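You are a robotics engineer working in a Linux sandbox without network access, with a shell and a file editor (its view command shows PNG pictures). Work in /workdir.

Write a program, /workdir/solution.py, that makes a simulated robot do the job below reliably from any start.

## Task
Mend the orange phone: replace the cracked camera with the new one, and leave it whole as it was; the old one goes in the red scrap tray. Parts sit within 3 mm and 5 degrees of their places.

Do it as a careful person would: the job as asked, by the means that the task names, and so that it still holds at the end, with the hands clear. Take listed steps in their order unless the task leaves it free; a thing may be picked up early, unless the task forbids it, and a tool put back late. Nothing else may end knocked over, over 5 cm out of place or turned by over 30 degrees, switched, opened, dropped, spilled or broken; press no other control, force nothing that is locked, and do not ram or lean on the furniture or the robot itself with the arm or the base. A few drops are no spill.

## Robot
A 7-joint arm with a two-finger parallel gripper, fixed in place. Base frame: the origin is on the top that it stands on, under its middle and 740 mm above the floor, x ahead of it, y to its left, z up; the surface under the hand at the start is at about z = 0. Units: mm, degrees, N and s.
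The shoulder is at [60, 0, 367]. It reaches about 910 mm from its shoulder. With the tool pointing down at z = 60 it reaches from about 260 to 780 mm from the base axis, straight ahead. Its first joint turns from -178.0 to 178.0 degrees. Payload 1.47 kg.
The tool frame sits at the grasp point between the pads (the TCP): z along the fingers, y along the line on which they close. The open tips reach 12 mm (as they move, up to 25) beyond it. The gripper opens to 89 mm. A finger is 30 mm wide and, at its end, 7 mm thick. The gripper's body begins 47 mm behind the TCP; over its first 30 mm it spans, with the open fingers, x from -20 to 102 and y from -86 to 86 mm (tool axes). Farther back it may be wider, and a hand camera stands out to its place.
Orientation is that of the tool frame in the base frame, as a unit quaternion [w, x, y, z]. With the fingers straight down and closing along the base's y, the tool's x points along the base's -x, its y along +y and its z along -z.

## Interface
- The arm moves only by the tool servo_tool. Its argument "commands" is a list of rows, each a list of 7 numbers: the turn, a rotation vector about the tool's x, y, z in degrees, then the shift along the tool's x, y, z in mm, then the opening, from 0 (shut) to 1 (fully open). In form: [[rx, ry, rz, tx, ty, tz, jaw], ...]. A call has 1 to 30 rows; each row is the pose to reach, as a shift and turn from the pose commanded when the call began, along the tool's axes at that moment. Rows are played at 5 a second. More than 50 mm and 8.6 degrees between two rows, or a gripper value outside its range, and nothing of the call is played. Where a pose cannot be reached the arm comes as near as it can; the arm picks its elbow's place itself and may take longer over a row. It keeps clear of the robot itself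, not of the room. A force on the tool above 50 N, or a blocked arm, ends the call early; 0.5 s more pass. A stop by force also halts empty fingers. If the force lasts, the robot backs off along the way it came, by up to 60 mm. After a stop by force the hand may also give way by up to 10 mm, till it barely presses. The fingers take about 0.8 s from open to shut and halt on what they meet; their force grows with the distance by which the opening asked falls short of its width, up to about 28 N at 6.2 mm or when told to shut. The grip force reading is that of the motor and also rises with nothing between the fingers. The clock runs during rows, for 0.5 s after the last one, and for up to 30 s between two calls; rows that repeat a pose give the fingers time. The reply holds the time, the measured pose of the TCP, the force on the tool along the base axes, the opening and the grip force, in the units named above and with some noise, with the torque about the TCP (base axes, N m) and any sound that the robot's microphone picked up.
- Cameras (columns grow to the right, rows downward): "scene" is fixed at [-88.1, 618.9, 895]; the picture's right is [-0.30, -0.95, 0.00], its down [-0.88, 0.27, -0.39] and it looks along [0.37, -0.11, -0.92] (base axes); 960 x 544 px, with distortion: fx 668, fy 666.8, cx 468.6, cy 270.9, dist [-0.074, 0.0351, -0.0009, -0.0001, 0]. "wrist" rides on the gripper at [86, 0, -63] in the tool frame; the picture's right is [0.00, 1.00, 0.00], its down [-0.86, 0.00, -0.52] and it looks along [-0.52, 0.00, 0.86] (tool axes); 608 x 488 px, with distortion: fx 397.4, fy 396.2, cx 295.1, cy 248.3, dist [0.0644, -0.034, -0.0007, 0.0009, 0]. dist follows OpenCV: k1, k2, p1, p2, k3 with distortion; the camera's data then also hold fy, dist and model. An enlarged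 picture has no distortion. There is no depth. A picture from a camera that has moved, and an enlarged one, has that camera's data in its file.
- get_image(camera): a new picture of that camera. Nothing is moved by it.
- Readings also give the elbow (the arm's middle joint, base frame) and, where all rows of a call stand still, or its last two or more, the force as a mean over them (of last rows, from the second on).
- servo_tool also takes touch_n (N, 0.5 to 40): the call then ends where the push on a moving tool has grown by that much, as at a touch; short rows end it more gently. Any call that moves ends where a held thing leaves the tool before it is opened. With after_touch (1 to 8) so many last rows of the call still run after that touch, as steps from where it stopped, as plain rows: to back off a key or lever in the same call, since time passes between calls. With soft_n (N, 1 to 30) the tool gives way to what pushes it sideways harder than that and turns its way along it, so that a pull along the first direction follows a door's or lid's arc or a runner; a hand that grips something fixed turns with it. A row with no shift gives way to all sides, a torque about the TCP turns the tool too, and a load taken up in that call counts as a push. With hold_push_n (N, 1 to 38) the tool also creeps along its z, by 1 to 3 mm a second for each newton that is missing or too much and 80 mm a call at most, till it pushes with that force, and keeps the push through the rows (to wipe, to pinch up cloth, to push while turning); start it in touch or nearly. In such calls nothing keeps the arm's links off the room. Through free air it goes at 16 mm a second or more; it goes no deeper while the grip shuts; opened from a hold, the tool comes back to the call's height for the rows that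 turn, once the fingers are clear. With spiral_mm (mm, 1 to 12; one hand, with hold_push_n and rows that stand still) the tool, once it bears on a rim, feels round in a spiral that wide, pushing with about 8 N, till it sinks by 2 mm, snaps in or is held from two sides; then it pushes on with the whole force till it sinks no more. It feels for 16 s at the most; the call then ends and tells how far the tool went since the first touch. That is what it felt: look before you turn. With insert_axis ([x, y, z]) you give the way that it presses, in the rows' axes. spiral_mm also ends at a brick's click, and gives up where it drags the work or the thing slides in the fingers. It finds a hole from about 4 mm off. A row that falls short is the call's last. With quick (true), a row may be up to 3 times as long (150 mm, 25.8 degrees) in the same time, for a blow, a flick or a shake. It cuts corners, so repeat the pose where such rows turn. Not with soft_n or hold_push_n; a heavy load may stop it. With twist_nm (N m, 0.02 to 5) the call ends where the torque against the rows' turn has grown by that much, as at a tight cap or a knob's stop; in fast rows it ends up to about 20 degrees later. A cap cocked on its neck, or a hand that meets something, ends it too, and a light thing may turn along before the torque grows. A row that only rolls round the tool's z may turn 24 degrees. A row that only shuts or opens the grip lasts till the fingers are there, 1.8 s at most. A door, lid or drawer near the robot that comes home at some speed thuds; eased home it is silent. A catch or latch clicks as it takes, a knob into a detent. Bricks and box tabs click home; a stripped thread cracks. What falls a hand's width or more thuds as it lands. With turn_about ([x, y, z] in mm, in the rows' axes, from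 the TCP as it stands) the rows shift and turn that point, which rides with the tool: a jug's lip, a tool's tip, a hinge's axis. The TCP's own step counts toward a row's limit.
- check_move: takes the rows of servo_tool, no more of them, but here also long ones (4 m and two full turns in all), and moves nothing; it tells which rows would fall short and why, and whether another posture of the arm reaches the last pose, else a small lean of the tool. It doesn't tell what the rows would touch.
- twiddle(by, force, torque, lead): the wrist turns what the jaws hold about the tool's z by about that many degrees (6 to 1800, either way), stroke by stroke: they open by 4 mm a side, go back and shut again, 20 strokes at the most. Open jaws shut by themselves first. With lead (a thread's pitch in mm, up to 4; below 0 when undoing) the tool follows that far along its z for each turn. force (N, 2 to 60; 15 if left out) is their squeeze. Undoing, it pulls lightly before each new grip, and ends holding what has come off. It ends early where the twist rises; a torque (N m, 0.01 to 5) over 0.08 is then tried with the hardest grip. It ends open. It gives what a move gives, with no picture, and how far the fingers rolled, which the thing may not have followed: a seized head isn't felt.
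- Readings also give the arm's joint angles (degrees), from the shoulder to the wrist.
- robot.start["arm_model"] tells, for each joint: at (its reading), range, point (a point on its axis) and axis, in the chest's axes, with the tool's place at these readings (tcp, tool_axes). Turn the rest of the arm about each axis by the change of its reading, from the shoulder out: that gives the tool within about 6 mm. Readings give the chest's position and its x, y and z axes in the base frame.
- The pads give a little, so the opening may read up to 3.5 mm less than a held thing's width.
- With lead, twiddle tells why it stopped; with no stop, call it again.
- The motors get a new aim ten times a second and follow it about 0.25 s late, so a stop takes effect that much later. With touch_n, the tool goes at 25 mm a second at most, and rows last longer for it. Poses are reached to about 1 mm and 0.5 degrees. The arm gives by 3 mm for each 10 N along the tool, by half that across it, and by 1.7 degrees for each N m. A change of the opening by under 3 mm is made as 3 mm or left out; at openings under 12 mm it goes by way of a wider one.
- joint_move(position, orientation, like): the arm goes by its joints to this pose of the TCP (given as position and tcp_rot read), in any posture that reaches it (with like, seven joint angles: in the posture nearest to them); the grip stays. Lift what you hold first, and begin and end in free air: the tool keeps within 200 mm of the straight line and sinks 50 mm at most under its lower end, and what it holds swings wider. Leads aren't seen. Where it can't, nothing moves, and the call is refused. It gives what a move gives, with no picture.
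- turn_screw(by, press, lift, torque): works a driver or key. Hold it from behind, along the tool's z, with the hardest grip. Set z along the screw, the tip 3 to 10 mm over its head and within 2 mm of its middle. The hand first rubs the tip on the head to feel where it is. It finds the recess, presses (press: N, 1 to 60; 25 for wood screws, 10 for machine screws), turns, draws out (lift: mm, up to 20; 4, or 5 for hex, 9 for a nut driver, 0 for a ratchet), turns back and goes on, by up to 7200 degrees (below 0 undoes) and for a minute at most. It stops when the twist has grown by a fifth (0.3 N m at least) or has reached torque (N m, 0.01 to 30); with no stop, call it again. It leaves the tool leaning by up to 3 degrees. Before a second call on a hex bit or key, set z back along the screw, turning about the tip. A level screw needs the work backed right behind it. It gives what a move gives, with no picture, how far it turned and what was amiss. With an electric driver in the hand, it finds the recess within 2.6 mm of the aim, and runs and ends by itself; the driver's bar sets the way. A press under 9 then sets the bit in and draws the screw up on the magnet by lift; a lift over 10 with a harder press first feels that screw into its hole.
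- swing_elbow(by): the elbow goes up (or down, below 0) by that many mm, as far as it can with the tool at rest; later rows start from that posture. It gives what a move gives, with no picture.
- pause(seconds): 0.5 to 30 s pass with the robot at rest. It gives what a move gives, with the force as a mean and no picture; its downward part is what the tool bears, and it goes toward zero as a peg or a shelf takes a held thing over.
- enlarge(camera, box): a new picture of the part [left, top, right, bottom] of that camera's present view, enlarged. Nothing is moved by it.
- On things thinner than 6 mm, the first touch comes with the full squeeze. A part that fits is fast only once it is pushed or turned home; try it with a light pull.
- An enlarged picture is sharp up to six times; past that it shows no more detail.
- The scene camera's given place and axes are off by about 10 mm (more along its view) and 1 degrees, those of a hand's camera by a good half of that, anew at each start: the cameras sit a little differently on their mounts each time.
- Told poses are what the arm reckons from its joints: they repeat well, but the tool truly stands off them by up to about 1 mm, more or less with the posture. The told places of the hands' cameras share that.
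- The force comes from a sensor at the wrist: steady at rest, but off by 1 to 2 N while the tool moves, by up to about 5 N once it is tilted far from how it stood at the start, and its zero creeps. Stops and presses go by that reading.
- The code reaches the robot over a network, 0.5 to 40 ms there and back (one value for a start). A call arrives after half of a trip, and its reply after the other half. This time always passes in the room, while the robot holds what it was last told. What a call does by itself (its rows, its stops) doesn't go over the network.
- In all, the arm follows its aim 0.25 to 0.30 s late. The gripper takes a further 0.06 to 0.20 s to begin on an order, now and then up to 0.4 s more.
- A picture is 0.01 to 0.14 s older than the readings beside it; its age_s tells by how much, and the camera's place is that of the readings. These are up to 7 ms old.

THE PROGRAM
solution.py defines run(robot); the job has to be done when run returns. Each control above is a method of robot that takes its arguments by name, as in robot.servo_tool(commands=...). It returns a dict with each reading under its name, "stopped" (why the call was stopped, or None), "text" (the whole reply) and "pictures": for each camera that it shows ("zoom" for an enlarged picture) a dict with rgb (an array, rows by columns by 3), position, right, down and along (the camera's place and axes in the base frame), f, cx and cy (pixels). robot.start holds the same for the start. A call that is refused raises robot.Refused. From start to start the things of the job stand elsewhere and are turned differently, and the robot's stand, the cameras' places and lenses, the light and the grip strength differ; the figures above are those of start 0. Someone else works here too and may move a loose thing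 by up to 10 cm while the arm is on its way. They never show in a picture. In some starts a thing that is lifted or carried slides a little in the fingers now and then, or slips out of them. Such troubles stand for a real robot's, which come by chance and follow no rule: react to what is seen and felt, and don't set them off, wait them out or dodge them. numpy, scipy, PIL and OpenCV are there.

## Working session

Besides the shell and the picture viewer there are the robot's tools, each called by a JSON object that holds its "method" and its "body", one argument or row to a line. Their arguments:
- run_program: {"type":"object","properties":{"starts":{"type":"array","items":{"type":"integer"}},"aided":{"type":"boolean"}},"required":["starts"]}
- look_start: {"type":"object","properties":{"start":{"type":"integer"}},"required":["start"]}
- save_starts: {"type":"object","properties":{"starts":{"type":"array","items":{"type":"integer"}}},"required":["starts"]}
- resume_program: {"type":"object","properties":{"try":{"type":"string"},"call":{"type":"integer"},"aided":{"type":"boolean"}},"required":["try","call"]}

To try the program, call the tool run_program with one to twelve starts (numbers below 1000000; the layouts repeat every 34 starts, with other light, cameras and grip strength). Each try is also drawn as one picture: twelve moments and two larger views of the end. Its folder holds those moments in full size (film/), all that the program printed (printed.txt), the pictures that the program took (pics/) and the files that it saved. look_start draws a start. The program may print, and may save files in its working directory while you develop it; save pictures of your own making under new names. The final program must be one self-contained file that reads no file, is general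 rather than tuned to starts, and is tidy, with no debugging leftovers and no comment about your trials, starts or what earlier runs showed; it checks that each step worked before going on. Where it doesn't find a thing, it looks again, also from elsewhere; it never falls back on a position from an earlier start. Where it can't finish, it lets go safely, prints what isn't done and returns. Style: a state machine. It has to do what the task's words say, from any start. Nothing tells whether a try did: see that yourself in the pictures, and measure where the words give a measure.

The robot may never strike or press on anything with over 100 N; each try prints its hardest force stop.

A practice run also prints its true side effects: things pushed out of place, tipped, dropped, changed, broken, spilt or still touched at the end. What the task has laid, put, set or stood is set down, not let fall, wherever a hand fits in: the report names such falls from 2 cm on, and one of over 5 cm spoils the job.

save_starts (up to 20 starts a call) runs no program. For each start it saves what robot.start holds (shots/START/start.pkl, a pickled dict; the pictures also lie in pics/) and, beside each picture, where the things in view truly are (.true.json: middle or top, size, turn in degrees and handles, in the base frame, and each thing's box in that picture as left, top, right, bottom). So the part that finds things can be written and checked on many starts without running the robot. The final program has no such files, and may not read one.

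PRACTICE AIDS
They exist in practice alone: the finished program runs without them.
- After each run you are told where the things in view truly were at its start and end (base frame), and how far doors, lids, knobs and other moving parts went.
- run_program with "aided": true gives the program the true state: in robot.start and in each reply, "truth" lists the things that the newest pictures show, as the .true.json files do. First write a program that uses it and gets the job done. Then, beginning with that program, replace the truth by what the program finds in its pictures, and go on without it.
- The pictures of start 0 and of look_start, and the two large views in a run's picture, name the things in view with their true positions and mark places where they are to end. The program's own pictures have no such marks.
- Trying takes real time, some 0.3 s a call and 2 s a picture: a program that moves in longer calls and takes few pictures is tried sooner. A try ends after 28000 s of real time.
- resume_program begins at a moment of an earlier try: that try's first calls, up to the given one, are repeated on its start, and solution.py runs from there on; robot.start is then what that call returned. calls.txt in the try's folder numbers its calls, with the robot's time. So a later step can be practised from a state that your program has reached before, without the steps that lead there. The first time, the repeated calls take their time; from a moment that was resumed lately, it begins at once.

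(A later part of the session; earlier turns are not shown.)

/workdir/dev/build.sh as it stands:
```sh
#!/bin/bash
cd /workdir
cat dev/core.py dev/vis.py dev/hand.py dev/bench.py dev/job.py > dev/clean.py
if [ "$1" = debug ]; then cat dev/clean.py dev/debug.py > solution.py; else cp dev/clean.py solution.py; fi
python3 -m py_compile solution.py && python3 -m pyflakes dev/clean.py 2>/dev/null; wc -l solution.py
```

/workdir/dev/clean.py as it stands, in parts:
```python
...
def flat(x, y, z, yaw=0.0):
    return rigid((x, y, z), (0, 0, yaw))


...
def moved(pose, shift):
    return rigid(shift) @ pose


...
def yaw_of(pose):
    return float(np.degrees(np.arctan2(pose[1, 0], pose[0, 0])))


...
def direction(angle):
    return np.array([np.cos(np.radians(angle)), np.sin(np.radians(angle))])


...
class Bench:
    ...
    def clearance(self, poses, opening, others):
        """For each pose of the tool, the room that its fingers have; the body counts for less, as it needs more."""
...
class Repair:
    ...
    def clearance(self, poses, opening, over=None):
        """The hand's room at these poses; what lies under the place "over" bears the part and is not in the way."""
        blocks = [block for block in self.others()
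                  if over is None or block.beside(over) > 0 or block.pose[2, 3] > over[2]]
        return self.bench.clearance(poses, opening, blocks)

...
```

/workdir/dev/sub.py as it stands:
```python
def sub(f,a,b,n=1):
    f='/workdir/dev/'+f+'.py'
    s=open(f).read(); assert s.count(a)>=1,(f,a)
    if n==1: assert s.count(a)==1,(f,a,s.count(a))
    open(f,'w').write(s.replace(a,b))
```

```bash
cd /workdir; sed -n 1,450p dev/job.py
```

```text
# ---------------------------------------------------------------- the parts

def is_white(image):
    return (image.min(axis=-1) > 90) & (np.ptp(image, axis=-1) < 0.3 * image.max(axis=-1))


def is_grey(image):
    return np.ptp(image, axis=-1) < 0.4 * image.max(axis=-1) + 12


def shows_crack(view, pose):
    """Whether light lines cross the dark ring of a camera's lens."""
    ring = [(*(3.2 * direction(angle)), 0) for angle in range(0, 360, 3)]
    corners = [(a, b, 0) for a in (-5.2, 5.2) for b in (-5.2, 5.2)]
    lens, frame = (view.sample(view.project(apply(pose, places))[None])[0, :, 0] for places in (ring, corners))
    return np.mean(lens > 0.6 * np.median(frame)) > 0.03


def is_alike(pose, other):
    """Whether two poses of the tool put the fingers in about the same place."""
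    return np.linalg.norm(pose[:2, 3] - other[:2, 3]) < 5 and abs(wrap(yaw_of(pose) - yaw_of(other), 180)) < 18


@dataclass(eq=False)
class Part:
    """A part of the phone. Its frame is that of its shape, with x toward the phone's camera end."""

    name: str
    shape: Shape
    colour: Callable
    length: float
    width: float
    thickness: float
    seat: np.ndarray
    bite: float                 # how far the fingertips reach below the part's top
    entry: float                # how far above its seat the part is still free
    slack: tuple                # how it may have shifted and turned in the fingers
    heading: float = 180.0
    pad_offset: float = 0.0     # where the part lies along the tool's x
    play: float = 9.0           # how much wider than the part the fingers open
    loose_bite: float = None
    squeeze: float = 0.0        # the opening asked in a grip: a soft part is not squeezed flat
    attitude: str = "up"        # for a camera also down, leaning or standing
    seated: bool = True
    astray: bool = False        # it left the fingers and may lie in the way
    place: np.ndarray = None
    attempts: int = 0
    bad_grasps: list = field(default_factory=list)      # poses of the tool at which a grip came to nothing

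    @property
    def is_camera(self):
        return self.shape is CAMERA

    @property
    def is_flat(self):
        return self.attitude in ("up", "down")

    @property
    def seat_gap(self):
        """A part that rests higher than this over its seat has caught on a rim."""
        return 2.2 + self.entry / 10

    @property
    def face(self):
        return CAMERA_BACK if self.attitude == "down" else self.shape

    def span(self, turn):
        return self.length if round(turn / 90) % 2 else self.width

    def grasp(self, place, turn=0.0, offset=None, lean=0.0):
        """The tool's pose on the part lying at a place; no fingertip comes nearer to its floor for a lean or tilt."""
        half, depth = self.span(turn) / 2, tip_depth(self.span(turn))
        bite = self.bite if self.seated or self.loose_bite is None else self.loose_bite
        slope = np.degrees(np.arcsin((place @ flat(0, 0, 0, self.heading + turn))[2, 0]))
        pose = place @ hand_pose(0, 0, 0, self.heading + turn, lean - slope)
        pad = apply(pose, (self.pad_offset if offset is None else offset, 0, depth))
        pose = moved(pose, apply(place, (0, 0, -bite)) - pad)
        lowest = apply(pose, list(product((-15, 15), (-half, half), (depth,))))[:, 2].min()
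        floor = apply(place, self.corners())[:, 2].min()
        return moved(pose, (0, 0, max(floor + self.thickness - bite - lowest, 0)))

    def corners(self):
        return np.array(list(product((-0.5, 0.5), (-0.5, 0.5), (0, -1)))) * (self.length, self.width, self.thickness)

    def rim(self):
        """Places on the top face, just inside its edge."""
        inset = 1 + 0.08 * self.length
        places = patch(self.length - inset, self.width - inset)
        return places[np.any(np.abs(places[:, :2]) == np.abs(places[:, :2]).max(axis=0), axis=1)]

    def block(self):
        pose = self.seat if self.seated else self.place
        return Block(flat(*pose[:3, 3], yaw_of(pose)), self.length, self.width)


def camera_part(name, seated):
    return Part(name, CAMERA, is_gold, 12.8, 12.8, 4.4, flat(48, 15, 30.7), 3.5, 6, (1, 3, 0.3, 1, 0.01, 2),
                heading=90, pad_offset=-6, play=5, seated=seated)


def phone_layers():
    """What covers the camera, from the outside in."""
    return [
        Part("bumper case", CASE, is_orange, 124.6, 61.6, 11.0, flat(0, 0, CASE_HEIGHT), 9.15, 13,
             (4, 1, 2, 0.01, 2, 2), loose_bite=8.15, squeeze=44),
        Part("rear shell", SHELL, is_white, 121, 58, 9.9, flat(0, 0, 34.1), 7.2, 13, (4, 1, 2, 0.01, 2, 2)),
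        Part("top shield", SHIELD, is_grey, 37.7, 54, 8.6, flat(36.7, 0, 33.0), 4.8, 11, (4, 1, 1.5, 0.01, 2, 2)),
        Part("lens bracket", BRACKET, is_grey, 14, 48, 5.6, flat(48, 0, 32.2), 3.65, 8, (3, 1, 0.7, 0.01, 1.5, 2)),
    ]


# ---------------------------------------------------------------- the job

BATTERY_HEIGHT, CARRY_HEIGHT, TRAVEL_HEIGHT, SAFE_HEIGHT = 31.3, 41.0, 90.0, 370.0
CASE_CROWN = 0.5        # the case's back stands this much higher than its edges show
TIP_GAP = 0.8           # between the fingertips and what a camera lies on
CORNER_OFFSET = -11.0   # a leaning hand holds a part at the corner of its fingers
HOVER = 22.0            # the last look at a part is taken from this far above its grasp
MOST_ATTEMPTS = 14
PHONE_GOLD = [Block(flat(14, 0, 30.5), 9, 50), Block(flat(26.3, -12.7, 31), 9.5, 13.5),
              Block(flat(47.5, 15, 26.6), 5, 11)]      # battery label, SIM reader, contact in the socket


class Repair:
    """The state machine. Each state is a method that returns the next one, or None at the end."""

    def __init__(self, robot):
        self.robot = robot
        self.hand = Hand(robot)
        self.eyes = Eyes(self.hand)
        self.bench = None
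        self.layers = phone_layers()
        self.old, self.new = camera_part("cracked camera", True), camera_part("new camera", False)
        self.part = self.new    # the part being worked on
        self.hold = None        # its pose in the tool frame while it is gripped
        self.measured = self.new_ready = self.scrapped = False
        self.setups = 0
        self.trouble = None

    def run(self):
        state = self.find_phone
        while state is not None:
            try:
                state = state()
            except (Trouble, self.robot.Refused) as trouble:
                self.trouble = trouble
                state = self.recover

    # ------------------------------------------------------------ states: getting one's bearings

    def find_phone(self):
        hand = self.hand
        self.setups += 1
        if self.setups > 4:
            return self.give_up
        hand.frame = np.eye(4)
        hand.rise(SAFE_HEIGHT, 40)
        room = Grid((-900, -900), (900, 900), 3.0)
        for swing in (0, 35, -70, -35, 140):
            if swing:
                hand.travel(flat(0, 0, 0, swing) @ hand.pose)
            picture = self.robot.get_image(camera="scene")["pictures"]["scene"]
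            phone = spot_phone(View(picture, camera_pose(picture)), room)
            if phone is None:
                phone = spot_phone(self.eyes.look(), room)
            if phone is not None:
                hand.frame = flat(*phone[:2, 3], 0, yaw_of(phone))
                return self.measure_jig
        raise Trouble("the phone does not show")

    def measure_jig(self):
        hand, eyes = self.hand, self.eyes
        hand.unwind(hand_pose(-60, -20, SAFE_HEIGHT))
        grid = Grid.around((-40, 0), 170, 2.0)
        eyes.gains = eyes.gains * BENCH_COLOUR / bench_colour(*eyes.look().plan(grid, 0))
        phone = spot_phone(eyes.look(), grid)
        if phone is None:
            raise Trouble("the phone is not where it seemed to be")
        hand.frame = hand.frame @ flat(*phone[:2, 3], 0, yaw_of(phone))
        views = []
        for stop in ((0, 60, 160), (0, -60, 160), (5, 0, 125), (0, 0, 130, 135), (0, 0, 130, 90), (0, 0, 140, 50)):
            hand.travel(hand_pose(*stop))
            hand.rest(1)
            views.append(eyes.look())
        error, jig, share = calibrate(views)
        if share < 0.5:
            raise Trouble("the jig's screws could not be measured")
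        eyes.error, hand.frame = eyes.error @ error, hand.frame @ jig
        return self.feel_height

    def feel_height(self):
        """Pictures do not tell how far the fingertips are below the hand's camera; a light touch on the case does."""
        hand, eyes = self.hand, self.eyes
        self.sight_jig()
        hand.opening = 18
        level = CASE_HEIGHT + CASE_CROWN + tip_depth(hand.opening)
        self.approach(hand_pose(-8, 0, level + 10))
        if not hand.touch_down(20):
            raise Trouble("the phone was not felt")
        early = flat(0, 0, hand.height - level)
        hand.frame = hand.frame @ early
        eyes.error = inverse(early @ eyes.mount) @ eyes.mount @ eyes.error
        self.measured = True
        return self.choose_step

    # ------------------------------------------------------------ states: what comes next

    def choose_step(self):
        self.part, state = self.next_step()
        self.part.attempts += 1
        if self.part.attempts > MOST_ATTEMPTS:
            return self.give_up
        self.survey()
        return state

    def next_step(self):
        if not self.new_ready:
            return self.new, self.check_new_camera
        if self.old.seated:
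            for part in self.layers + [self.old]:
                if part.seated:
                    return part, self.pull_off
                if part.astray:
                    return part, self.fetch
        if not self.scrapped:
            return self.old, self.fetch
        for part in [self.new] + self.layers[::-1]:
            if not part.seated:
                return part, self.fetch
        return self.old, self.final_check

    def deliver(self):
        """Where the part in the hand goes."""
        part = self.part
        if part is self.old:
            return self.scrap if self.bench.tray is not None else self.lay_aside
        if part.attitude == "down" and abs(self.hold[0, 3] - CORNER_OFFSET) < 3 and abs(self.lean_of_hold()) < 3:
            return self.stand_on_edge
        return self.seat if self.scrapped and self.is_held_square() else self.lay_aside

    def recover(self):
        """Sets down what the hand still holds and takes the hand up."""
        hand = self.hand
        hand.unload()
        if self.hold is not None:
            if self.holding() and not self.part.seated:
                try:
                    self.lay_aside()
                except (Trouble, self.robot.Refused):
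                    if self.holding():
                        hand.touch_down(hand.height, 3, 2)
            if self.hold is not None:
                self.release()
                self.part.astray = True
        hand.shift((0, 0, max(TRAVEL_HEIGHT - hand.height, 10)), 15)
        return self.choose_step if self.measured else self.find_phone

    def give_up(self):
        missing = [] if self.scrapped else ["the cracked camera is not in the scrap tray"]
        missing += [f"the {part.name} is not fitted" for part in [self.new] + self.layers[::-1] if not part.seated]
        print(f"Not done: {'; '.join(missing) or 'the last check'}. The last trouble: {self.trouble}.")
        self.hand.shift((0, 0, max(200 - self.hand.height, 0)))
        return None

    # ------------------------------------------------------------ states: taking a part

    def check_new_camera(self):
        self.locate()
        self.new_ready = self.new.attitude == "up"
        return self.choose_step if self.new_ready else self.pick_up

    def pull_off(self):
        part, hand = self.part, self.hand
        hand.sounds = ""
        self.grip(part.seat, part.grasp(part.seat), part.width + part.play)
        self.measure_hold(part.slack[:3] + (0.01, 0.01, 2))
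        part.seat = self.eyes.tool @ self.hold
        hand.shift((0, 0, CARRY_HEIGHT + part.thickness - part.seat[2, 3]), 2)
        part.seated = not (self.holding() or hand.heard("pop"))
        if not self.holding():
            raise Trouble(f"the {part.name} slipped")
        return self.deliver

    def fetch(self):
        self.locate()
        if self.part is self.old and self.bench.in_tray(self.old.place[:3, 3]):
            self.scrapped = True
            return self.choose_step
        return self.pick_up

    def pick_up(self):
        part = self.part
        grasp, opening = self.plan_grasp()
        if grasp is None:
            return self.drag_clear
        part.bad_grasps.append(grasp)
        self.grip(part.place, grasp, opening)
        self.hand.shift((0, 0, 8), 2)
        if not self.holding():
            raise Trouble(f"the {part.name} slipped")
        part.bad_grasps.clear()
        return self.deliver

    def drag_clear(self):
        """Where the fingers have no room round a part, they rest on it and slide it into the open."""
        part, hand = self.part, self.hand
        start, way = self.plan_drag()
        hand.opening = 0
        self.approach(moved(start, (0, 0, 12)))
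        if not hand.touch_down(16, 2):
            raise Trouble(f"the {part.name} was not felt")
        count = int(np.linalg.norm(way) / 2)
        hand.play([np.r_[0, 0, 0, way @ hand.pose[:3, :3] * k / count] for k in range(1, count + 1)], hold_push_n=3)
        hand.unload()
        hand.shift((0, 0, 20), 5)
        part.place = moved(part.place, way)
        return self.choose_step

    # ------------------------------------------------------------ states: putting a part somewhere

    def lay_aside(self):
        part = self.part
        if part.attitude == "standing":
            stances = [(0, 55), (30, 55), (-30, 55)]
        else:
            heading = part.heading if part.is_camera else yaw_of(inverse(self.hold))
            stances = [(heading, self.lean_of_hold()), (heading + 180, self.lean_of_hold())]
        spots = self.free_spots()
        goal = self.first_clear((self.resting_pose(spot, *stance) for stance in stances for spot in spots), 6)
        if goal is None:
            raise Trouble(f"there is no room for the {part.name}")
        self.set_down(goal)
        return self.choose_step

    def scrap(self):
        tray = self.bench.tray
        spots = apply(tray, [(x, y, -TRAY_DEPTH) for x, y in ((-8, 0), (-8, 15), (-8, -15), (8, 0))])
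        outward = self.hand.bearing(tray) - yaw_of(self.hand.frame)
        stances = [(heading, 0) for heading in (90, 135, 180, 45)] + [(outward, lean) for lean in (12, 22, 32, 42)]
        goal = self.first_clear((self.resting_pose(spot, *stance) for stance in stances for spot in spots), 5)
        if goal is None:
            raise Trouble("the scrap tray is out of reach")
        self.carry_over(goal)
        seen = find_tray([self.eyes.look()], Grid.around(tray[:2, 3], 130, 1.5))
        if seen is None:
            raise Trouble("the scrap tray has moved")
        if np.linalg.norm(seen[:2, 3] - tray[:2, 3]) > 8:
            self.bench.tray = seen
            return self.scrap
        self.set_down(goal)
        return self.choose_step

    def stand_on_edge(self):
        """The first half of turning the camera over, on top of the phone, where the hand can lie almost level."""
        part, hand = self.part, self.hand
        poses = (self.resting_pose((x, 0, self.phone_top()), heading, lean)
                 for heading in (0, -20, 15) for lean in (80, 76) for x in (-20, -5))
        goal = self.first_clear(poses, 2, over=PHONE.pose[:3, 3] + (0, 0, 2))
        if goal is None:
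            raise Trouble("there is no room to turn the new camera over")
        self.set_down(goal)
        part.attitude = "standing"
        hand.rise(TRAVEL_HEIGHT + 30)
        hand.go(hand_pose(*hand.pose[:3, 3], yaw_of(goal)))
        self.straighten()
        self.grip(part.place, part.grasp(part.place, offset=CORNER_OFFSET), part.width + 8)
        return self.lay_aside

    def seat(self):
        part, hand = self.part, self.hand
        self.sight_jig(part.heading)
        self.carry_over(part.seat @ inverse(self.hold))
        if self.is_squashed():
            self.let_spring_back()
        for twist in (0, 0.6, -0.6):
            self.measure_hold(part.slack)
            if not self.is_held_square():
                return self.lay_aside
            if self.insert(part.seat @ flat(0, 0, 0, twist) @ inverse(self.hold)):
                self.press()
                self.release()
                return self.check_seat if hand.snapped() else self.press_from_above
            self.carry_over(part.seat @ inverse(self.hold))
        raise Trouble(f"the {part.name} does not go in")

    def press_from_above(self):
        part, hand = self.part, self.hand
        hand.set_opening(0)
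        hand.go(part.seat @ hand_pose(0, 0, tip_depth(0) + 8, part.heading), 10)
        if hand.touch_down(8 + 2) and hand.height < part.seat[2, 3] + tip_depth(0) + part.seat_gap + 1:
            self.press()
        hand.shift((0, 0, 20), 5)
        return self.check_seat

    def check_seat(self):
        part = self.part
        self.hand.opening = min(part.width + 30, OPEN)
        self.approach(moved(part.grasp(part.seat), (0, 0, HOVER)))
        pose, share = self.refit(part.seat, part.slack)
        part.seated = share > 0.5 and self.is_at_seat(pose)
        if not part.seated:
            part.place = pose
            raise Trouble(f"the {part.name} does not sit right")
        if part.length > 30:
            self.follow_phone(pose)
        return self.choose_step

    def final_check(self):
        self.locate()
        self.scrapped = self.bench.in_tray(self.old.place[:3, 3])
        return None if self.scrapped else self.choose_step

    # ------------------------------------------------------------ handling a part

    def holding(self):
        """The fingers' width tells, save with a squashed part, which has to be seen."""
        part, hand = self.part, self.hand
        if self.hold is None or hand.opening != part.squeeze:
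            return False
        if not self.is_squashed():
            return hand.width > 3.5
        view = self.eyes.look()
        top = view.tool @ flat(27, 0, self.hold[2, 3])
        beside = np.vstack([patch(14, 1, y=side * (hand.width / 2 + 3)) for side in (-1, 1)])
        between = patch(14, hand.width - 6)
        return share_of(part.colour, view, top, between) > 0.8 and share_of(part.colour, view, top, beside) < 0.3

    def is_squashed(self):
        return self.part.squeeze > 0 and self.hand.width < self.part.width - 4

    def let_spring_back(self):
        """The rubber case takes its shape again close above the phone; it is lowered slowly while it does."""
        part, hand = self.part, self.hand
        depth = tip_depth(hand.width)
        hand.go(moved(part.seat @ inverse(self.hold), (0, 0, part.entry + 2)), 1)
        hand.close(part.squeeze)
        self.hold = moved(self.hold, (0, 0, tip_depth(hand.width) - depth))
        if self.is_squashed():
            raise Trouble(f"the {part.name} has lost its shape")

    def lean_of_hold(self):
        """The hand's lean at which the part lies level."""
        return float(np.degrees(np.arcsin(self.hold[0, 2])))

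    def is_held_square(self):
        """Whether the part lies in the fingers so that they fit into the phone with it."""
        part = self.part
        off = inverse(self.hold @ part.grasp(np.eye(4)))
```

```bash
cd /workdir; sed -n 450,880p dev/job.py; cat dev/debug.py dev/drops.py
```

```text
        off = inverse(self.hold @ part.grasp(np.eye(4)))
        along, deep = (3, 1.3) if part.is_camera else (6, 5)
        return (part.attitude == "up" and abs(off[0, 3]) < along and abs(off[2, 3]) < deep
                and np.linalg.norm(turn_of(off)) < 6)

    def is_at_seat(self, pose):
        off = apply(inverse(self.part.seat) @ pose, self.part.corners()) - self.part.corners()
        return np.abs(off[:, :2]).max() < 3.5 and np.abs(off[:, 2]).max() < 2.2

    def follow_phone(self, pose):
        """The phone has some play in its jig: moves the outer parts' seats along with the part just fitted."""
        before = self.part.seat
        drift = flat(*pose[:2, 3], 0, yaw_of(pose)) @ inverse(flat(*before[:2, 3], 0, yaw_of(before)))
        for part in self.layers[:self.layers.index(self.part) + 1]:
            part.seat = drift @ part.seat

    def sight_jig(self, heading=180.0):
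        """The told pose of the tool strays with the arm's posture: fits the frame to the jig's screws anew."""
        if self.hold is None:
            self.approach(hand_pose(*(8 * direction(heading)), TRAVEL_HEIGHT + 20, heading))
        else:
            self.carry_over(hand_pose(*(8 * direction(heading)), CARRY_HEIGHT, heading))
        self.hand.rest(1)
        drift = jig_drift(self.eyes.look())
        if drift is not None:
            self.hand.frame = self.hand.frame @ drift

    def refit(self, guess, slack, reach=4.0):
        """Takes a close look at the part; gives its pose and the share of its edges that were found."""
        part = self.part
        self.hand.rest(1)
        view = self.eyes.look_at(guess, part.length + 24, part.width + 24)
        best, best_share = guess, 0.0
        for slide in (0, -4, 4, -8, 8):
            pose, share = fit([view], part.face, moved(guess, slide * view.tool[:3, 0]), slack, reach, 0.4)
            if share > best_share:
                best, best_share = pose, share
            if share > 0.75:
                break
        return best, best_share

    def measure_hold(self, slack):
        pose, share = self.refit(self.hand.pose @ self.hold, slack)
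        hold = inverse(self.eyes.tool) @ pose
        if share < 0.5 or not self.holding():
            raise Trouble(f"the {self.part.name} does not show in the fingers")
        self.hold = hold

    def grip(self, place, goal, opening):
        part, hand = self.part, self.hand
        hand.opening = opening
        self.approach(moved(goal, (0, 0, HOVER)))
        if part.is_flat:
            seen, share = self.refit(place, (4, 4, 0.01 if part.seated else part.slack[2], 0.01, 0.01, 4))
            if share < 0.5:
                raise Trouble(f"the {part.name} is not where it was")
            place, goal = seen, seen @ inverse(place) @ goal
        hand.go(moved(goal, (0, 0, part.thickness + 5 if part.is_flat else 16)), 10)
        doubt = part.is_camera * (1.7 if JIG.beside(place[:3, 3]) < 15 else 4.5)
        if hand.sink(moved(goal, (0, 0, -doubt - TIP_GAP * part.is_camera)), 3):
            early = hand.height + TIP_GAP - goal[2, 3]
            if early > 4.4:
                raise Trouble(f"a finger met something beside the {part.name}")
            if early < 1.2:
                hand.shift((0, 0, TIP_GAP))
                place = moved(place, (0, 0, early * part.is_camera))
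        hand.close(part.squeeze)
        self.hold = inverse(hand.pose) @ place
        if not self.holding() or hand.width > max(opening - 3, 19):
            raise Trouble(f"the fingers missed the {part.name}")

    def insert(self, home):
        """Lowers the part into its place, feeling round for it if need be; true if it is ready to be pressed home."""
        hand = self.hand
        hand.go(moved(home, (0, 0, self.part.entry + 2)), 5)
        hand.settle(moved(home, (0, 0, self.part.entry + 2)), 0.3, 4)
        hand.sounds = ""
        hand.sink(moved(home, (0, 0, -2)))
        if hand.height > home[2, 3] + self.part.seat_gap and self.holding():
            hand.rest(3, hold_push_n=6, spiral_mm=3)
            hand.unload()
        if not self.holding():
            raise Trouble(f"the {self.part.name} slipped")
        return hand.height < home[2, 3] + self.part.seat_gap

    def press(self):
        for force in (8, 14, 20, 26, 32, 38):
            if self.hand.snapped():
                break
            self.hand.rest(5, hold_push_n=force, soft_n=2)
        self.hand.unload()

    def release(self):
        part, hand = self.part, self.hand
        pose = hand.pose @ self.hold
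        middle = apply(pose, part.corners()).mean(axis=0)
        top = self.support(middle) + part.thickness
        if PHONE.beside(middle) < 0:
            top = min(top, pose[2, 3])
        part.place, self.hold = flat(*middle[:2], top, yaw_of(pose)), None
        hand.set_opening(max(hand.width, part.width) + part.play, 3)
        hand.shift((0, 0, 20), 5)

    def resting_pose(self, spot, heading, lean):
        """The tool's pose with the part over a spot and the lowest point of both at the spot's level."""
        pose = hand_pose(0, 0, 0, heading, lean)
        corners = apply(pose @ self.hold, self.part.corners())
        tips = apply(pose, [(x, 0, tip_depth(self.hand.width)) for x in (-15, 15)])
        return moved(pose, np.subtract(spot, (*corners.mean(axis=0)[:2], min(corners[:, 2].min(), tips[:, 2].min()))))

    def carry_over(self, goal):
        """Carries the part, just high enough to clear the phone, until it is above a pose."""
        heading = yaw_of(goal)
        level = self.resting_pose((0, 0, CARRY_HEIGHT + 11 * self.is_squashed()), heading, 0)[2, 3]
        leaning = tilt_of(goal) < 172
        above = placed(goal, (*goal[:2, 3], max(level + 5 * leaning, goal[2, 3] + 10)))
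        self.approach(hand_pose(*above[:3, 3], heading) if leaning else above, level, 20)
        if leaning:
            self.hand.go(above, 10)
        if not self.holding():
            raise Trouble(f"the {self.part.name} was lost on the way")

    def set_down(self, goal):
        hand = self.hand
        if np.linalg.norm(hand.pose[:2, 3] - goal[:2, 3]) > 3 or np.linalg.norm(hand.offset_to(goal)[:3]) > 3:
            self.carry_over(goal)
        met = hand.touch_down(hand.height - goal[2, 3] - 6, 6, 3) or hand.touch_down(11, 3)
        if not (met and self.holding()):
            raise Trouble(f"the {self.part.name} did not come to rest")
        if hand.height > goal[2, 3] + 4.5:
            self.bench.bumps.append(Block(flat(*goal[:2, 3], TRAY_HEIGHT), self.part.length, self.part.width))
            raise Trouble(f"something lies under the {self.part.name}")
        self.release()
        self.part.astray = False

    # ------------------------------------------------------------ finding room

    def phone_top(self):
        return max([BATTERY_HEIGHT] + [part.seat[2, 3] for part in self.layers[:2] if part.seated])

    def others(self):
        """The phone and the parts, but for the one being worked on."""
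        return PHONE_BODY + [part.block() for part in self.layers + [self.old, self.new]
                             if part is not self.part and (part.seated or part.place is not None)]

    def support(self, place):
        """The height of what a thing at this place lies on."""
        return max([self.bench.level(place)] + [block.pose[2, 3] for block in [JIG] + self.others()
                                                if block.beside(place) < 1.5 and block.pose[2, 3] < place[2] + 1])

    def clearance(self, poses, opening, over=None):
        """The hand's room at these poses; what lies under the place "over" bears the part and is not in the way."""
        blocks = [block for block in self.others()
                  if over is None or block.beside(over) > 0 or block.pose[2, 3] > over[2]]
        return self.bench.clearance(poses, opening, blocks)

    def first_clear(self, poses, room, over=None):
        opening = max(self.hand.width, self.part.width) + self.part.play
        for pose in poses:
            if self.hand.reaches(pose) and self.clearance([pose], opening, over)[0] > room:
                return pose
        return None

    def free_spots(self):
        """Places where the part would lie level with room round it, the best first."""
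        part, bench = self.part, self.bench
        spots = Grid((-220, -230), (110, 260), 5.0).points(0).reshape(-1, 3)
        under = spots[:, None] + patch(part.length, part.width)
        margin = 26 if part.is_camera else 11
        on_mat, on_table = bench.room(bench.mat, under) > margin, bench.room(bench.table, under) > margin
        bare = morph(bench.table | bench.mat, cv2.MORPH_CLOSE, 9, bench.grid)
        free = bench.room(bare, spots[:, None] + patch(30, part.width + 24)) > 5
        for block in bench.blocks(self.others()):
            free &= block.beside(under).min(axis=1) > (26 if block.half.max() < 7 else margin + 4)
        spots[:, 2] = MAT_HEIGHT * on_mat
        cost = (np.linalg.norm(spots - (-10, 0, 0), axis=1) + 150 * on_table
                + 2 * np.maximum(50 - JIG.beside(under).min(axis=1), 0))
        return [spots[k] for k in np.argsort(cost) if free[k] and (on_mat[k] or on_table[k])]

    def plan_grasp(self):
        """The grasp on a loose part that is nearest to the wanted one and leaves the fingers room, and its opening."""
        part = self.part
        wanted = CORNER_OFFSET if part.attitude in ("down", "standing") else part.pad_offset
        sides = (0, 180) if part.length > 75 or part.is_camera and not part.is_flat else (0, 90, 180, 270)
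        lifts = (0, 1.5, 3, 4.5)[:2 if part.is_flat else 4] if PHONE.beside(part.place[:3, 3]) < 0 else (0,)
        over = apply(part.place, (0, 0, 1.5 - part.thickness))
        best, best_cost = (None, None, None), np.inf
        for side, skew in product(sides, (0, 12, -12, 24, -24, 38, -38) if part.is_camera else (0,)):
            span = part.span(side)
            opening = np.abs(direction(skew)).sum() * span + part.play + (1.5 if part.is_flat else 4)
            stances = [(offset, 0) for offset in (wanted, *np.linspace(-1, 1, 13) * (8 + 0.4 * part.span(side + 90)))]
            stances += [(way * CORNER_OFFSET, way * lean) for way in (1, -1) for lean in (6, 10, 14, 18, 24)]
            options = list(product(stances, lifts))
            poses = [moved(part.grasp(part.place, side + skew, *stance), (0, 0, lift)) for stance, lift in options]
            rooms = np.where(self.clearance(poses, span - 1, over) > 0, self.clearance(poses, opening, over), 0)
            for ((offset, lean), lift), pose, room in zip(options, poses, rooms):
                cost = (abs(offset - wanted) / 3 + (skew / 12) ** 2 + abs(lean) / 2 + 3 * lift + 2 * max(4 - room, 0)
                        + abs(wrap(yaw_of(pose) - part.heading)) / 200 + 20 * abs(pose[2, 1])
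                        + 2 * (side != 0 and not part.is_camera)
                        + 3 * sum(is_alike(pose, bad) for bad in part.bad_grasps))
                if cost < best_cost and room > 0 and abs(pose[2, 1]) < 0.5 and self.hand.reaches(pose):
                    best, best_cost = (pose, opening, side), cost
        pose, opening, side = best
        if part.is_camera and pose is not None:
            part.place = part.place @ flat(0, 0, 0, side)
        return pose, opening

    def plan_drag(self):
        """A pose with the shut fingers on top of the part, and a way along which both have room."""
        part = self.part
        top = part.place[:3, 3] + (0, 0, (part.width - part.thickness) * (part.attitude == "standing"))
        body = apply(part.place, patch(0.8 * part.length, 0.8 * part.width, z=1 - part.thickness))
        ways = np.array([(*(length * direction(angle)), 0) for angle in range(0, 360, 15) for length in (14, 28, 44, 58)])
        shares = np.linspace(0, 1, 7)[:, None]
        gaps = self.bench.gaps((ways[:, None] * shares)[:, :, None] + body, self.others()).min(axis=2)
        gains = np.minimum(gaps[:, -1], 22) - gaps[:, 0] - 0.05 * np.linalg.norm(ways, axis=1)
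        open_ways = (gaps.min(axis=1) > np.minimum(gaps[:, 0], 2) - 1) & (gains > 2)
        poses = [hand_pose(*top + (0, 0, tip_depth(0)), heading) @ flat(x, y, 0)
                 for x, y in product((0, -6, 6, -11, 11), (0, -4, 4)) for heading in range(30, 331, 15)]
        poses = [pose for pose in poses if self.hand.reaches(pose)]
        for way in ways[open_ways][np.argsort(-gains[open_ways])] if poses else ():
            rooms = np.min([self.clearance([moved(pose, shift) for pose in poses], 0) for shift in shares * way], axis=0)
            if rooms.max() > 1:
                return poses[np.argmax(np.minimum(rooms, 3))], way
        raise Trouble(f"the fingers have no room round the {part.name}")

    def approach(self, goal, level=TRAVEL_HEIGHT, step=40.0):
        """Goes to a pose by way of a level; a turn that has no room on the way is made over the jig."""
        hand = self.hand
        above = moved(goal, (0, 0, max(level - goal[2, 3], 0)))
        if self.hold is not None:
            hand.rise(level, 3)
        if np.linalg.norm(hand.pose[:2, 3] - goal[:2, 3]) > 8 or np.linalg.norm(hand.offset_to(goal)[:3]) > 8:
            hand.rise(level, step / 3)
            if self.bench is not None and self.bench.clearance(hand.route(above, 15), hand.opening, []).min() < 3:
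                for pose in (hand.pose, above):
                    hand.travel(placed(pose, (-40, 0, pose[2, 3])), step)
            hand.travel(above, step)
        if np.linalg.norm(hand.offset_to(goal)) > 2:
            hand.go(goal, step / 3)

    def straighten(self):
        if self.hand.is_twisted():
            self.hand.rise(SAFE_HEIGHT - 100, 40)
            self.hand.unwind(hand_pose(-60, -20, SAFE_HEIGHT, 135))

    def overview(self, side):
        self.hand.rise(TRAVEL_HEIGHT)
        self.hand.opening = OPEN
        if abs(wrap(yaw_of(self.hand.pose) - 180)) > 30 or tilt_of(self.hand.pose) < 145:
            self.approach(hand_pose(-30, 0, 200, yaw_of(self.hand.pose)))
            self.straighten()
        self.approach(hand_pose(-20, 85 * side, 340, lean=25))

    def survey(self):
        views = []
        for side in (-1, 1):
            self.overview(side)
            views.append(self.eyes.look())
        if self.bench is None:
            self.bench = Bench(views)
        else:
            self.bench.update(views)
        self.sight_jig()

    # ------------------------------------------------------------ finding a loose part

    def look_from(self, x, y, z):
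        """Takes the open hand to a place near this one from which it can look down."""
        offsets = sorted(product(range(-160, 161, 20), repeat=2), key=lambda offset: np.hypot(*offset))
        for pose in (hand_pose(x + dx, y + dy, z) for dx, dy in offsets):
            if self.hand.reaches(pose) and self.bench.clearance([pose], OPEN, [])[0] > 8:
                self.hand.opening = OPEN
                self.approach(pose)
                self.hand.rest(1)
                return
        raise Trouble(f"the {self.part.name} lies out of sight")

    def locate(self):
        """Finds the loose part: where it was last seen, else all over the bench."""
        part = self.part
        inspect = self.inspect_camera if part.is_camera else self.inspect_layer
        guess, part.place = part.place, None
        if guess is not None:
            part.place = inspect(guess)
        for side in (1, -1):
            if part.place is None:
                self.overview(side)
                guesses = self.camera_guesses() if part.is_camera else self.layer_guesses()
                self.sight_jig()
                part.place = next((pose for pose in map(inspect, guesses) if pose is not None), None)
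        if part.place is None:
            raise Trouble(f"the {part.name} does not show")

    def layer_guesses(self):
        """Looks for the part lying on the bench or on the phone, or leaning on one of the phone's sides."""
        part = self.part
        step = 1.5 if part.length > 100 else 0.9
        yaws = range(0, 360, 4 if part.length > 100 else 6)
        wide, close = self.eyes.look(), self.eyes.look_at(JIG.pose, 190 + part.length, 160 + part.length)
        planes = [(wide, flat(0, 0, part.thickness + 1), Grid((-270, -330), (250, 330), step)),
                  (close, flat(0, 0, part.seat[2, 3] + 4), Grid((-100, -70), (100, 70), step))]
        planes += [(close, flat(*(np.array([72, 42]) * direction(side)), 23, side) @ rigid(turn=(0, tilt, 0)),
                    Grid((-60, -110), (75, 110), step)) for side in (0, 90, 180, 270) for tilt in (18, 38)]
        found = []
        for view, plane, grid in planes:
            for guess in search(view.within(plane), part.shape, grid, 0, yaws, 4 if view is wide else 2):
                pose, share = fit([view], part.shape, plane @ guess, (9, 9, 9, 7, 7, 9))
                if self.bench.read(self.bench.tall_gap, pose[:3, 3]) > 4:
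                    found.append((share * (0.3 + share_of(part.colour, view, pose, part.rim())), pose))
        guesses = []
        for _, pose in sorted(found, key=lambda entry: -entry[0]):
            if all(np.abs(apply(pose, part.corners()) - apply(other, part.corners())).max() > 8 for other in guesses):
                guesses.append(pose)
        return guesses[:4]

    def inspect_layer(self, guess):
        """The pose of the wanted layer if it lies near the guess; notes its attitude."""
        part = self.part
        x, y, z = guess[:3, 3]
        views = []
        for side in (-1, 1):
            self.look_from(x, y + 25 * side, z + 75 + 0.5 * part.length)
            views.append(self.eyes.look_at(guess, part.length + 50, part.width + 50))
        yaws = np.add.outer((0, 180), np.arange(-24, 25, 3)).ravel()
        grid = Grid.around((0, 0), part.shape.radius + 30, 0.5 + part.length / 250)
        best, best_share = None, 0.62
        for view in views:
            for pose in search(view.within(guess), part.shape, grid, 0, yaws, 2):
                pose, _ = fit([view], part.shape, guess @ pose, (5, 5, 5, 5, 5, 5), 4)
                for reach in (5, 2):
                    pose, share = fit(views, part.shape, pose, (5, 5, 5, 3, 3, 5), reach)
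                if share > best_share and self.is_plausible(views, pose):
                    best, best_share = pose, share
        if best is None:
            return None
        part.attitude = "up" if tilt_of(best) < 12 else "leaning"
        level = self.bench.level(best[:3, 3]) + part.thickness
        lies_flat = tilt_of(best) < 4 and abs(level - best[2, 3]) < 3
        return flat(*best[:2, 3], level, yaw_of(best)) if lies_flat else best

    def is_plausible(self, views, pose):
        """Whether the layer could lie in this pose, and shows its colour there."""
        part = self.part
        rim = apply(pose, part.rim())
        sunk = any(np.any((block.beside(rim) < -2) & (rim[:, 2] < block.pose[2, 3] - 1))
                   for block in [JIG] + self.others())
        lowest = apply(pose, part.corners())[:, 2].min()
        coloured = np.mean([share_of(part.colour, view, pose, part.rim()) for view in views])
        return not sunk and self.bench.level(pose[:3, 3]) - 3.5 < lowest < CASE_HEIGHT + 3 and coloured > 0.65

    def gold_patches(self, view, grid, z, gap):
        """Patches of gold of a camera's size, other than the phone's own gold and the other camera."""
        image, valid = view.plan(grid, z)
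        gold = is_gold(cv2.GaussianBlur(image, (0, 0), 0.9)) & valid
        other = self.old if self.part is self.new else self.new
        place = other.seat if other.seated else other.place
        for block in PHONE_GOLD + ([] if place is None else [Block(place, 16, 16)]):
            gold &= block.beside(view.slide_to(grid.points(z), block.pose[2, 3])) > 0
        return [places for places in blobs(morph(gold, cv2.MORPH_CLOSE, gap, grid), grid, 14)
                if 7 < np.ptp(places, axis=0).max() < 26]

    def camera_guesses(self):
        grid = Grid((-280, -300), (260, 320), 0.7)
        found = []
        for view in self.eyes.quarters():
            for places in self.gold_patches(view, grid, 4, 8):
                place = np.r_[places.mean(axis=0), 4]
                if self.bench.read(self.bench.tall_gap, place) < 4:
                    continue
                for block, top in ((PHONE, self.phone_top()), (JIG, SCREW_HEIGHT)):
                    if block.beside(view.slide_to(place, top + 3)) < 0:
                        place = view.slide_to(place, top + 3)
                        break
                found.append((min(len(places) * grid.step ** 2, 120), place))
        guesses = []
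        for _, place in sorted(found, key=lambda entry: -entry[0]):
            if all(np.linalg.norm(place - guess[:3, 3]) > 12 for guess in guesses):
                guesses.append(flat(*place))
        return guesses[:5]

    def inspect_camera(self, guess):
        """The pose of the wanted camera if it lies near the guess; notes its attitude."""
        part = self.part
        x, y, z = guess[:3, 3]
        views, sights = [], []
        for side in (-1, 1):
            self.look_from(x + 20, y + 45 * side, z + 150)
            view = self.eyes.look_at(guess, 56, 56)
            patches = self.gold_patches(view, Grid.around((x, y), 28, 0.25), z, 4)
            if not patches:
                return None
            centre, sides, angle = cv2.minAreaRect(patches[0].astype(np.float32))
            views.append(view)
            sights.append((np.r_[centre, z], angle + 90 * (sides[0] < sides[1]), max(sides)))
        levels = np.arange(2.0, 46.0, 0.5)
        misses = [np.linalg.norm(views[0].slide_to(sights[0][0], level) - views[1].slide_to(sights[1][0], level))
                  for level in levels]
        z = levels[np.argmin(misses)]
        middle = np.mean([view.slide_to(sight[0], z) for view, sight in zip(views, sights)], axis=0)
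        for part.attitude in ("up", "down"):
            pose = self.fit_flat_camera(views, middle)
            if pose is not None:
                cracked = all(shows_crack(view, pose) for view in views)
                return pose if part.attitude == "down" or cracked == (part is self.old) else None
        if min(misses) > 5 or min(sight[2] for sight in sights) < 9:
            return None
        propped = any(block.beside(middle) < 10 for block in self.bench.blocks(self.others()))
        part.attitude = "leaning" if propped else "standing"
        along = np.degrees(np.angle(sum(np.exp(2j * np.radians(sight[1])) for sight in sights))) / 2
        return flat(*middle[:2], self.support(middle - (0, 0, 2)) + part.thickness, along)

    def fit_flat_camera(self, views, middle):
        part = self.part
        top = self.support(middle) + part.thickness
        rim = [(a, b, 0) for a in (-5.4, 5.4) for b in (-5.4, 5.4)]
        for level in (top, middle[2]):
            pose = search(views[0], part.face, Grid.around(middle, 15, 0.25), level, range(0, 90, 5), 1)[0]
            pose, share = fit(views, part.face, pose, (3, 3, 3, 1.5, 1.5, 9), 2)
            blank = np.mean([share_of(is_gold, view, pose, patch(6, 6)) for view in views])
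            framed = np.mean([share_of(is_gold, view, pose, rim) for view in views])
            faced = blank > 0.8 if part.attitude == "down" else blank < 0.3
            if share > 0.7 and framed > 0.7 and tilt_of(pose) < 4 and faced:
                known = abs(top - pose[2, 3]) < 1.5 and PHONE.beside(middle) > 0
                return flat(*pose[:2, 3], top if known else pose[2, 3], yaw_of(pose))
        return None


def run(robot):
    Repair(robot).run()


# ======== DEBUG
import time as _time, traceback as _tb
np.set_printoptions(suppress=True, linewidth=170, precision=1)
_LOG = []
def _log(*a):
    _LOG.append(' '.join(map(str, a)))
    open('log.txt', 'w').write('\n'.join(_LOG) + '\n')
def _six(T):
    return None if T is None else np.r_[T[:3, 3], turn_of(T)]
class _Robot:
    def __init__(s, r):
        s.verbose = False
        s.r, s.start, s.Refused, s.n, s.truth, s.brief = r, r.start, r.Refused, 0, {}, []
    def __getattr__(s, name):
        f = getattr(s.r, name)
        def call(**kw):
            s.n += 1
            out = f(**kw)
            for t in out.get('truth') or []: s.truth[t['name']] = (s.n, t)
            if name == 'servo_tool':
                opts = {k: v for k, v in kw.items() if k != 'commands'}
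                if 'hold_push_n' in opts or out['stopped'] or out.get('heard') or s.verbose:
                    P = inverse(s.rep.hand.frame) @ tool_pose(out)
                    _log('     #', s.n, opts, P[:3, 3], 'F', np.array(out.get('mean force', out['contact_force'])), 'w', out['width'], out.get('heard', ''), (out['stopped'] or '').replace('the force on the tool changed by as much as was asked','touch').split('; the commanded')[0][:150])
            return out
        return call
def _truth(rep):
    n, t = rep.robot.truth.get(rep.part.name, (0, None))
    if t is None or n < rep.robot.n - 1: return ''
    return f"truth {apply(inverse(rep.hand.frame), t['centre'])} top {t['foot_top_z'][1]} yaw {wrap(t['yaw'] + 90 - yaw_of(rep.hand.frame)):.1f} tilt {t['tilt']}"
def _wrap(name, show):
    f = getattr(Repair, name)
    def g(self, *a, **k):
        out = f(self, *a, **k)
        _log('   ', name, self.robot.n, show(self, out, a))
        return out
    g.__name__ = name
    setattr(Repair, name, g)
_wrap('refit', lambda s, o, a: f"{_six(o[0])} share {o[1]:.2f} moved {_six(inverse(a[0]) @ o[0])} {_truth(s)}")
_wrap('inspect_camera', lambda s, o, a: f"{_six(a[0])[:3]} -> {_six(o)} {s.part.attitude} {_truth(s)}")
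_wrap('inspect_layer', lambda s, o, a: f"{_six(a[0])} -> {_six(o)} {_truth(s)}")
_wrap('survey', lambda s, o, a: f"tray {_six(s.bench.tray)}")
_wrap('grip', lambda s, o, a: f"tool {s.hand.pose[:3, 3]} head {yaw_of(s.hand.pose):.0f} w {s.hand.width} hold {s.hold[:3, 3]}")
_wrap('insert', lambda s, o, a: f"home {a[0][:3, 3]} {yaw_of(a[0]):.1f} at {s.hand.pose[:3, 3]} {yaw_of(s.hand.pose):.1f} {o}")
_wrap('release', lambda s, o, a: f"{_six(s.part.place)}")
_wrap('feel_height', lambda s, o, a: f"frame z {s.hand.frame[2, 3]:.2f}")
_sj = Repair.sight_jig
def _s(self, *a):
    f = self.hand.frame; _sj(self, *a); _log('    jig', _six(inverse(f) @ self.hand.frame)[[0, 1, 2, 5]] if f is not self.hand.frame else 'unseen', np.array(self.hand.reading['joint angles']).round())
Repair.sight_jig = _s
_unload = Hand.unload
def _u(self):
    self.robot.verbose = True; _unload(self); self.robot.verbose = False
#Hand.unload = _u
def run(robot):
    r = _Robot(robot); rep = r.rep = Repair(r); state = rep.find_phone; t0 = _time.time(); troubles = 0
    while state is not None:
        name = state.__name__
        if name not in ('choose_step', 'deliver'): _log(name, rep.part.name, 'call', r.n, 't', rep.hand.reading.get('time_s'))
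        try:
            state = state()
        except (Trouble, robot.Refused) as trouble:
            rep.trouble = trouble; state = rep.recover; troubles += 'forced' not in str(trouble)
            _log('!!', r.n, trouble)
            if 'forced' not in str(trouble): print(r.n, name, str(trouble)[:130])
            if troubles >= MAX_TROUBLES: print('debug stop'); break
        except Exception:
            _log(_tb.format_exc()); print(_tb.format_exc()[-900:]); break
    print('calls', r.n, 't', rep.hand.reading.get('time_s'), 'real', round(_time.time() - t0))
MAX_TROUBLES = 3
MAX_TROUBLES = 4
_done = set(); _co = Repair.carry_over; _rng = np.random.default_rng(int(_time.time() * 1000) % 2**31)
def _drop(self, goal):
    part, hand = self.part, self.hand; key = (part.name, self.scrapped)
    if key not in _done and part.name in DROP and self.new_ready:
        _done.add(key)
        a = (hand.pose @ self.hold)[:2, 3]; b = part.seat[:2, 3] if self.scrapped else (goal @ self.hold)[:2, 3]
        near, far = (b, a) if self.scrapped else (a, b)
        if part is self.new and _rng.random() < 0.4: far = np.zeros(2)
        L = np.linalg.norm(far - near)
        d = _rng.uniform(0, min(L, 110)); p = near + d * (far - near) / L
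        hand.rise(self.resting_pose((0, 0, CARRY_HEIGHT), 0, 0)[2, 3], 3)
        _co(self, moved(hand.pose, (*(p - a), -10)))
        hand.opening = hand.width + 8
        hand.shift((*(-np.sign(self.scrapped - 0.5) * 12 * (far - near) / L), 0), 4)
        hand.rest(4)
        self.eyes.look()
        print('drop', part.name, p, _truth(self)[6:])
        raise Trouble(f'forced drop of {part.name} at {p} -> {_truth(self)}')
    return _co(self, goal)
Repair.carry_over = _drop
DROP = ('new camera', 'cracked camera', 'lens bracket', 'top shield')
```

```bash
cd /workdir/dev; python3 - <<'EOF'
from sub import sub
sub('job', """        ways = np.array([(*(length * direction(angle)), 0) for angle in range(0, 360, 15) for length in (14, 28, 44, 58)])
""", """        ways = np.array([(*(far * direction(angle)), 0) for angle in range(0, 360, 15) for far in (14, 28, 44, 58)])
""")
sub('job', """            rooms = np.min([self.clearance([moved(pose, shift) for pose in poses], 0) for shift in shares * way], axis=0)
""", """            rooms = np.min([self.clearance([moved(pose, by) for pose in poses], 0) for by in shares * way], axis=0)
""")
sub('job', """        part.place, self.hold = flat(*middle[:2], top, yaw_of(pose)), None
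""", """        part.place, self.hold = flat(*middle[:2], top, yaw_of(pose)), None
        if not part.is_camera:
            part.attitude = "up"
""")
EOF
cd ..; dev/build.sh debug; cat dev/drops.py >> solution.py; awk 'length>120' dev/clean.py
```

```text
1764 solution.py
```

```bash
cd /workdir/dev; python3 - <<'EOF'
from sub import sub
sub('job', """        if not part.is_camera:
            part.attitude = "up"
""", "")
EOF
cd ..; dev/build.sh debug; cat dev/drops.py >> solution.py
```

```text
1762 solution.py
```

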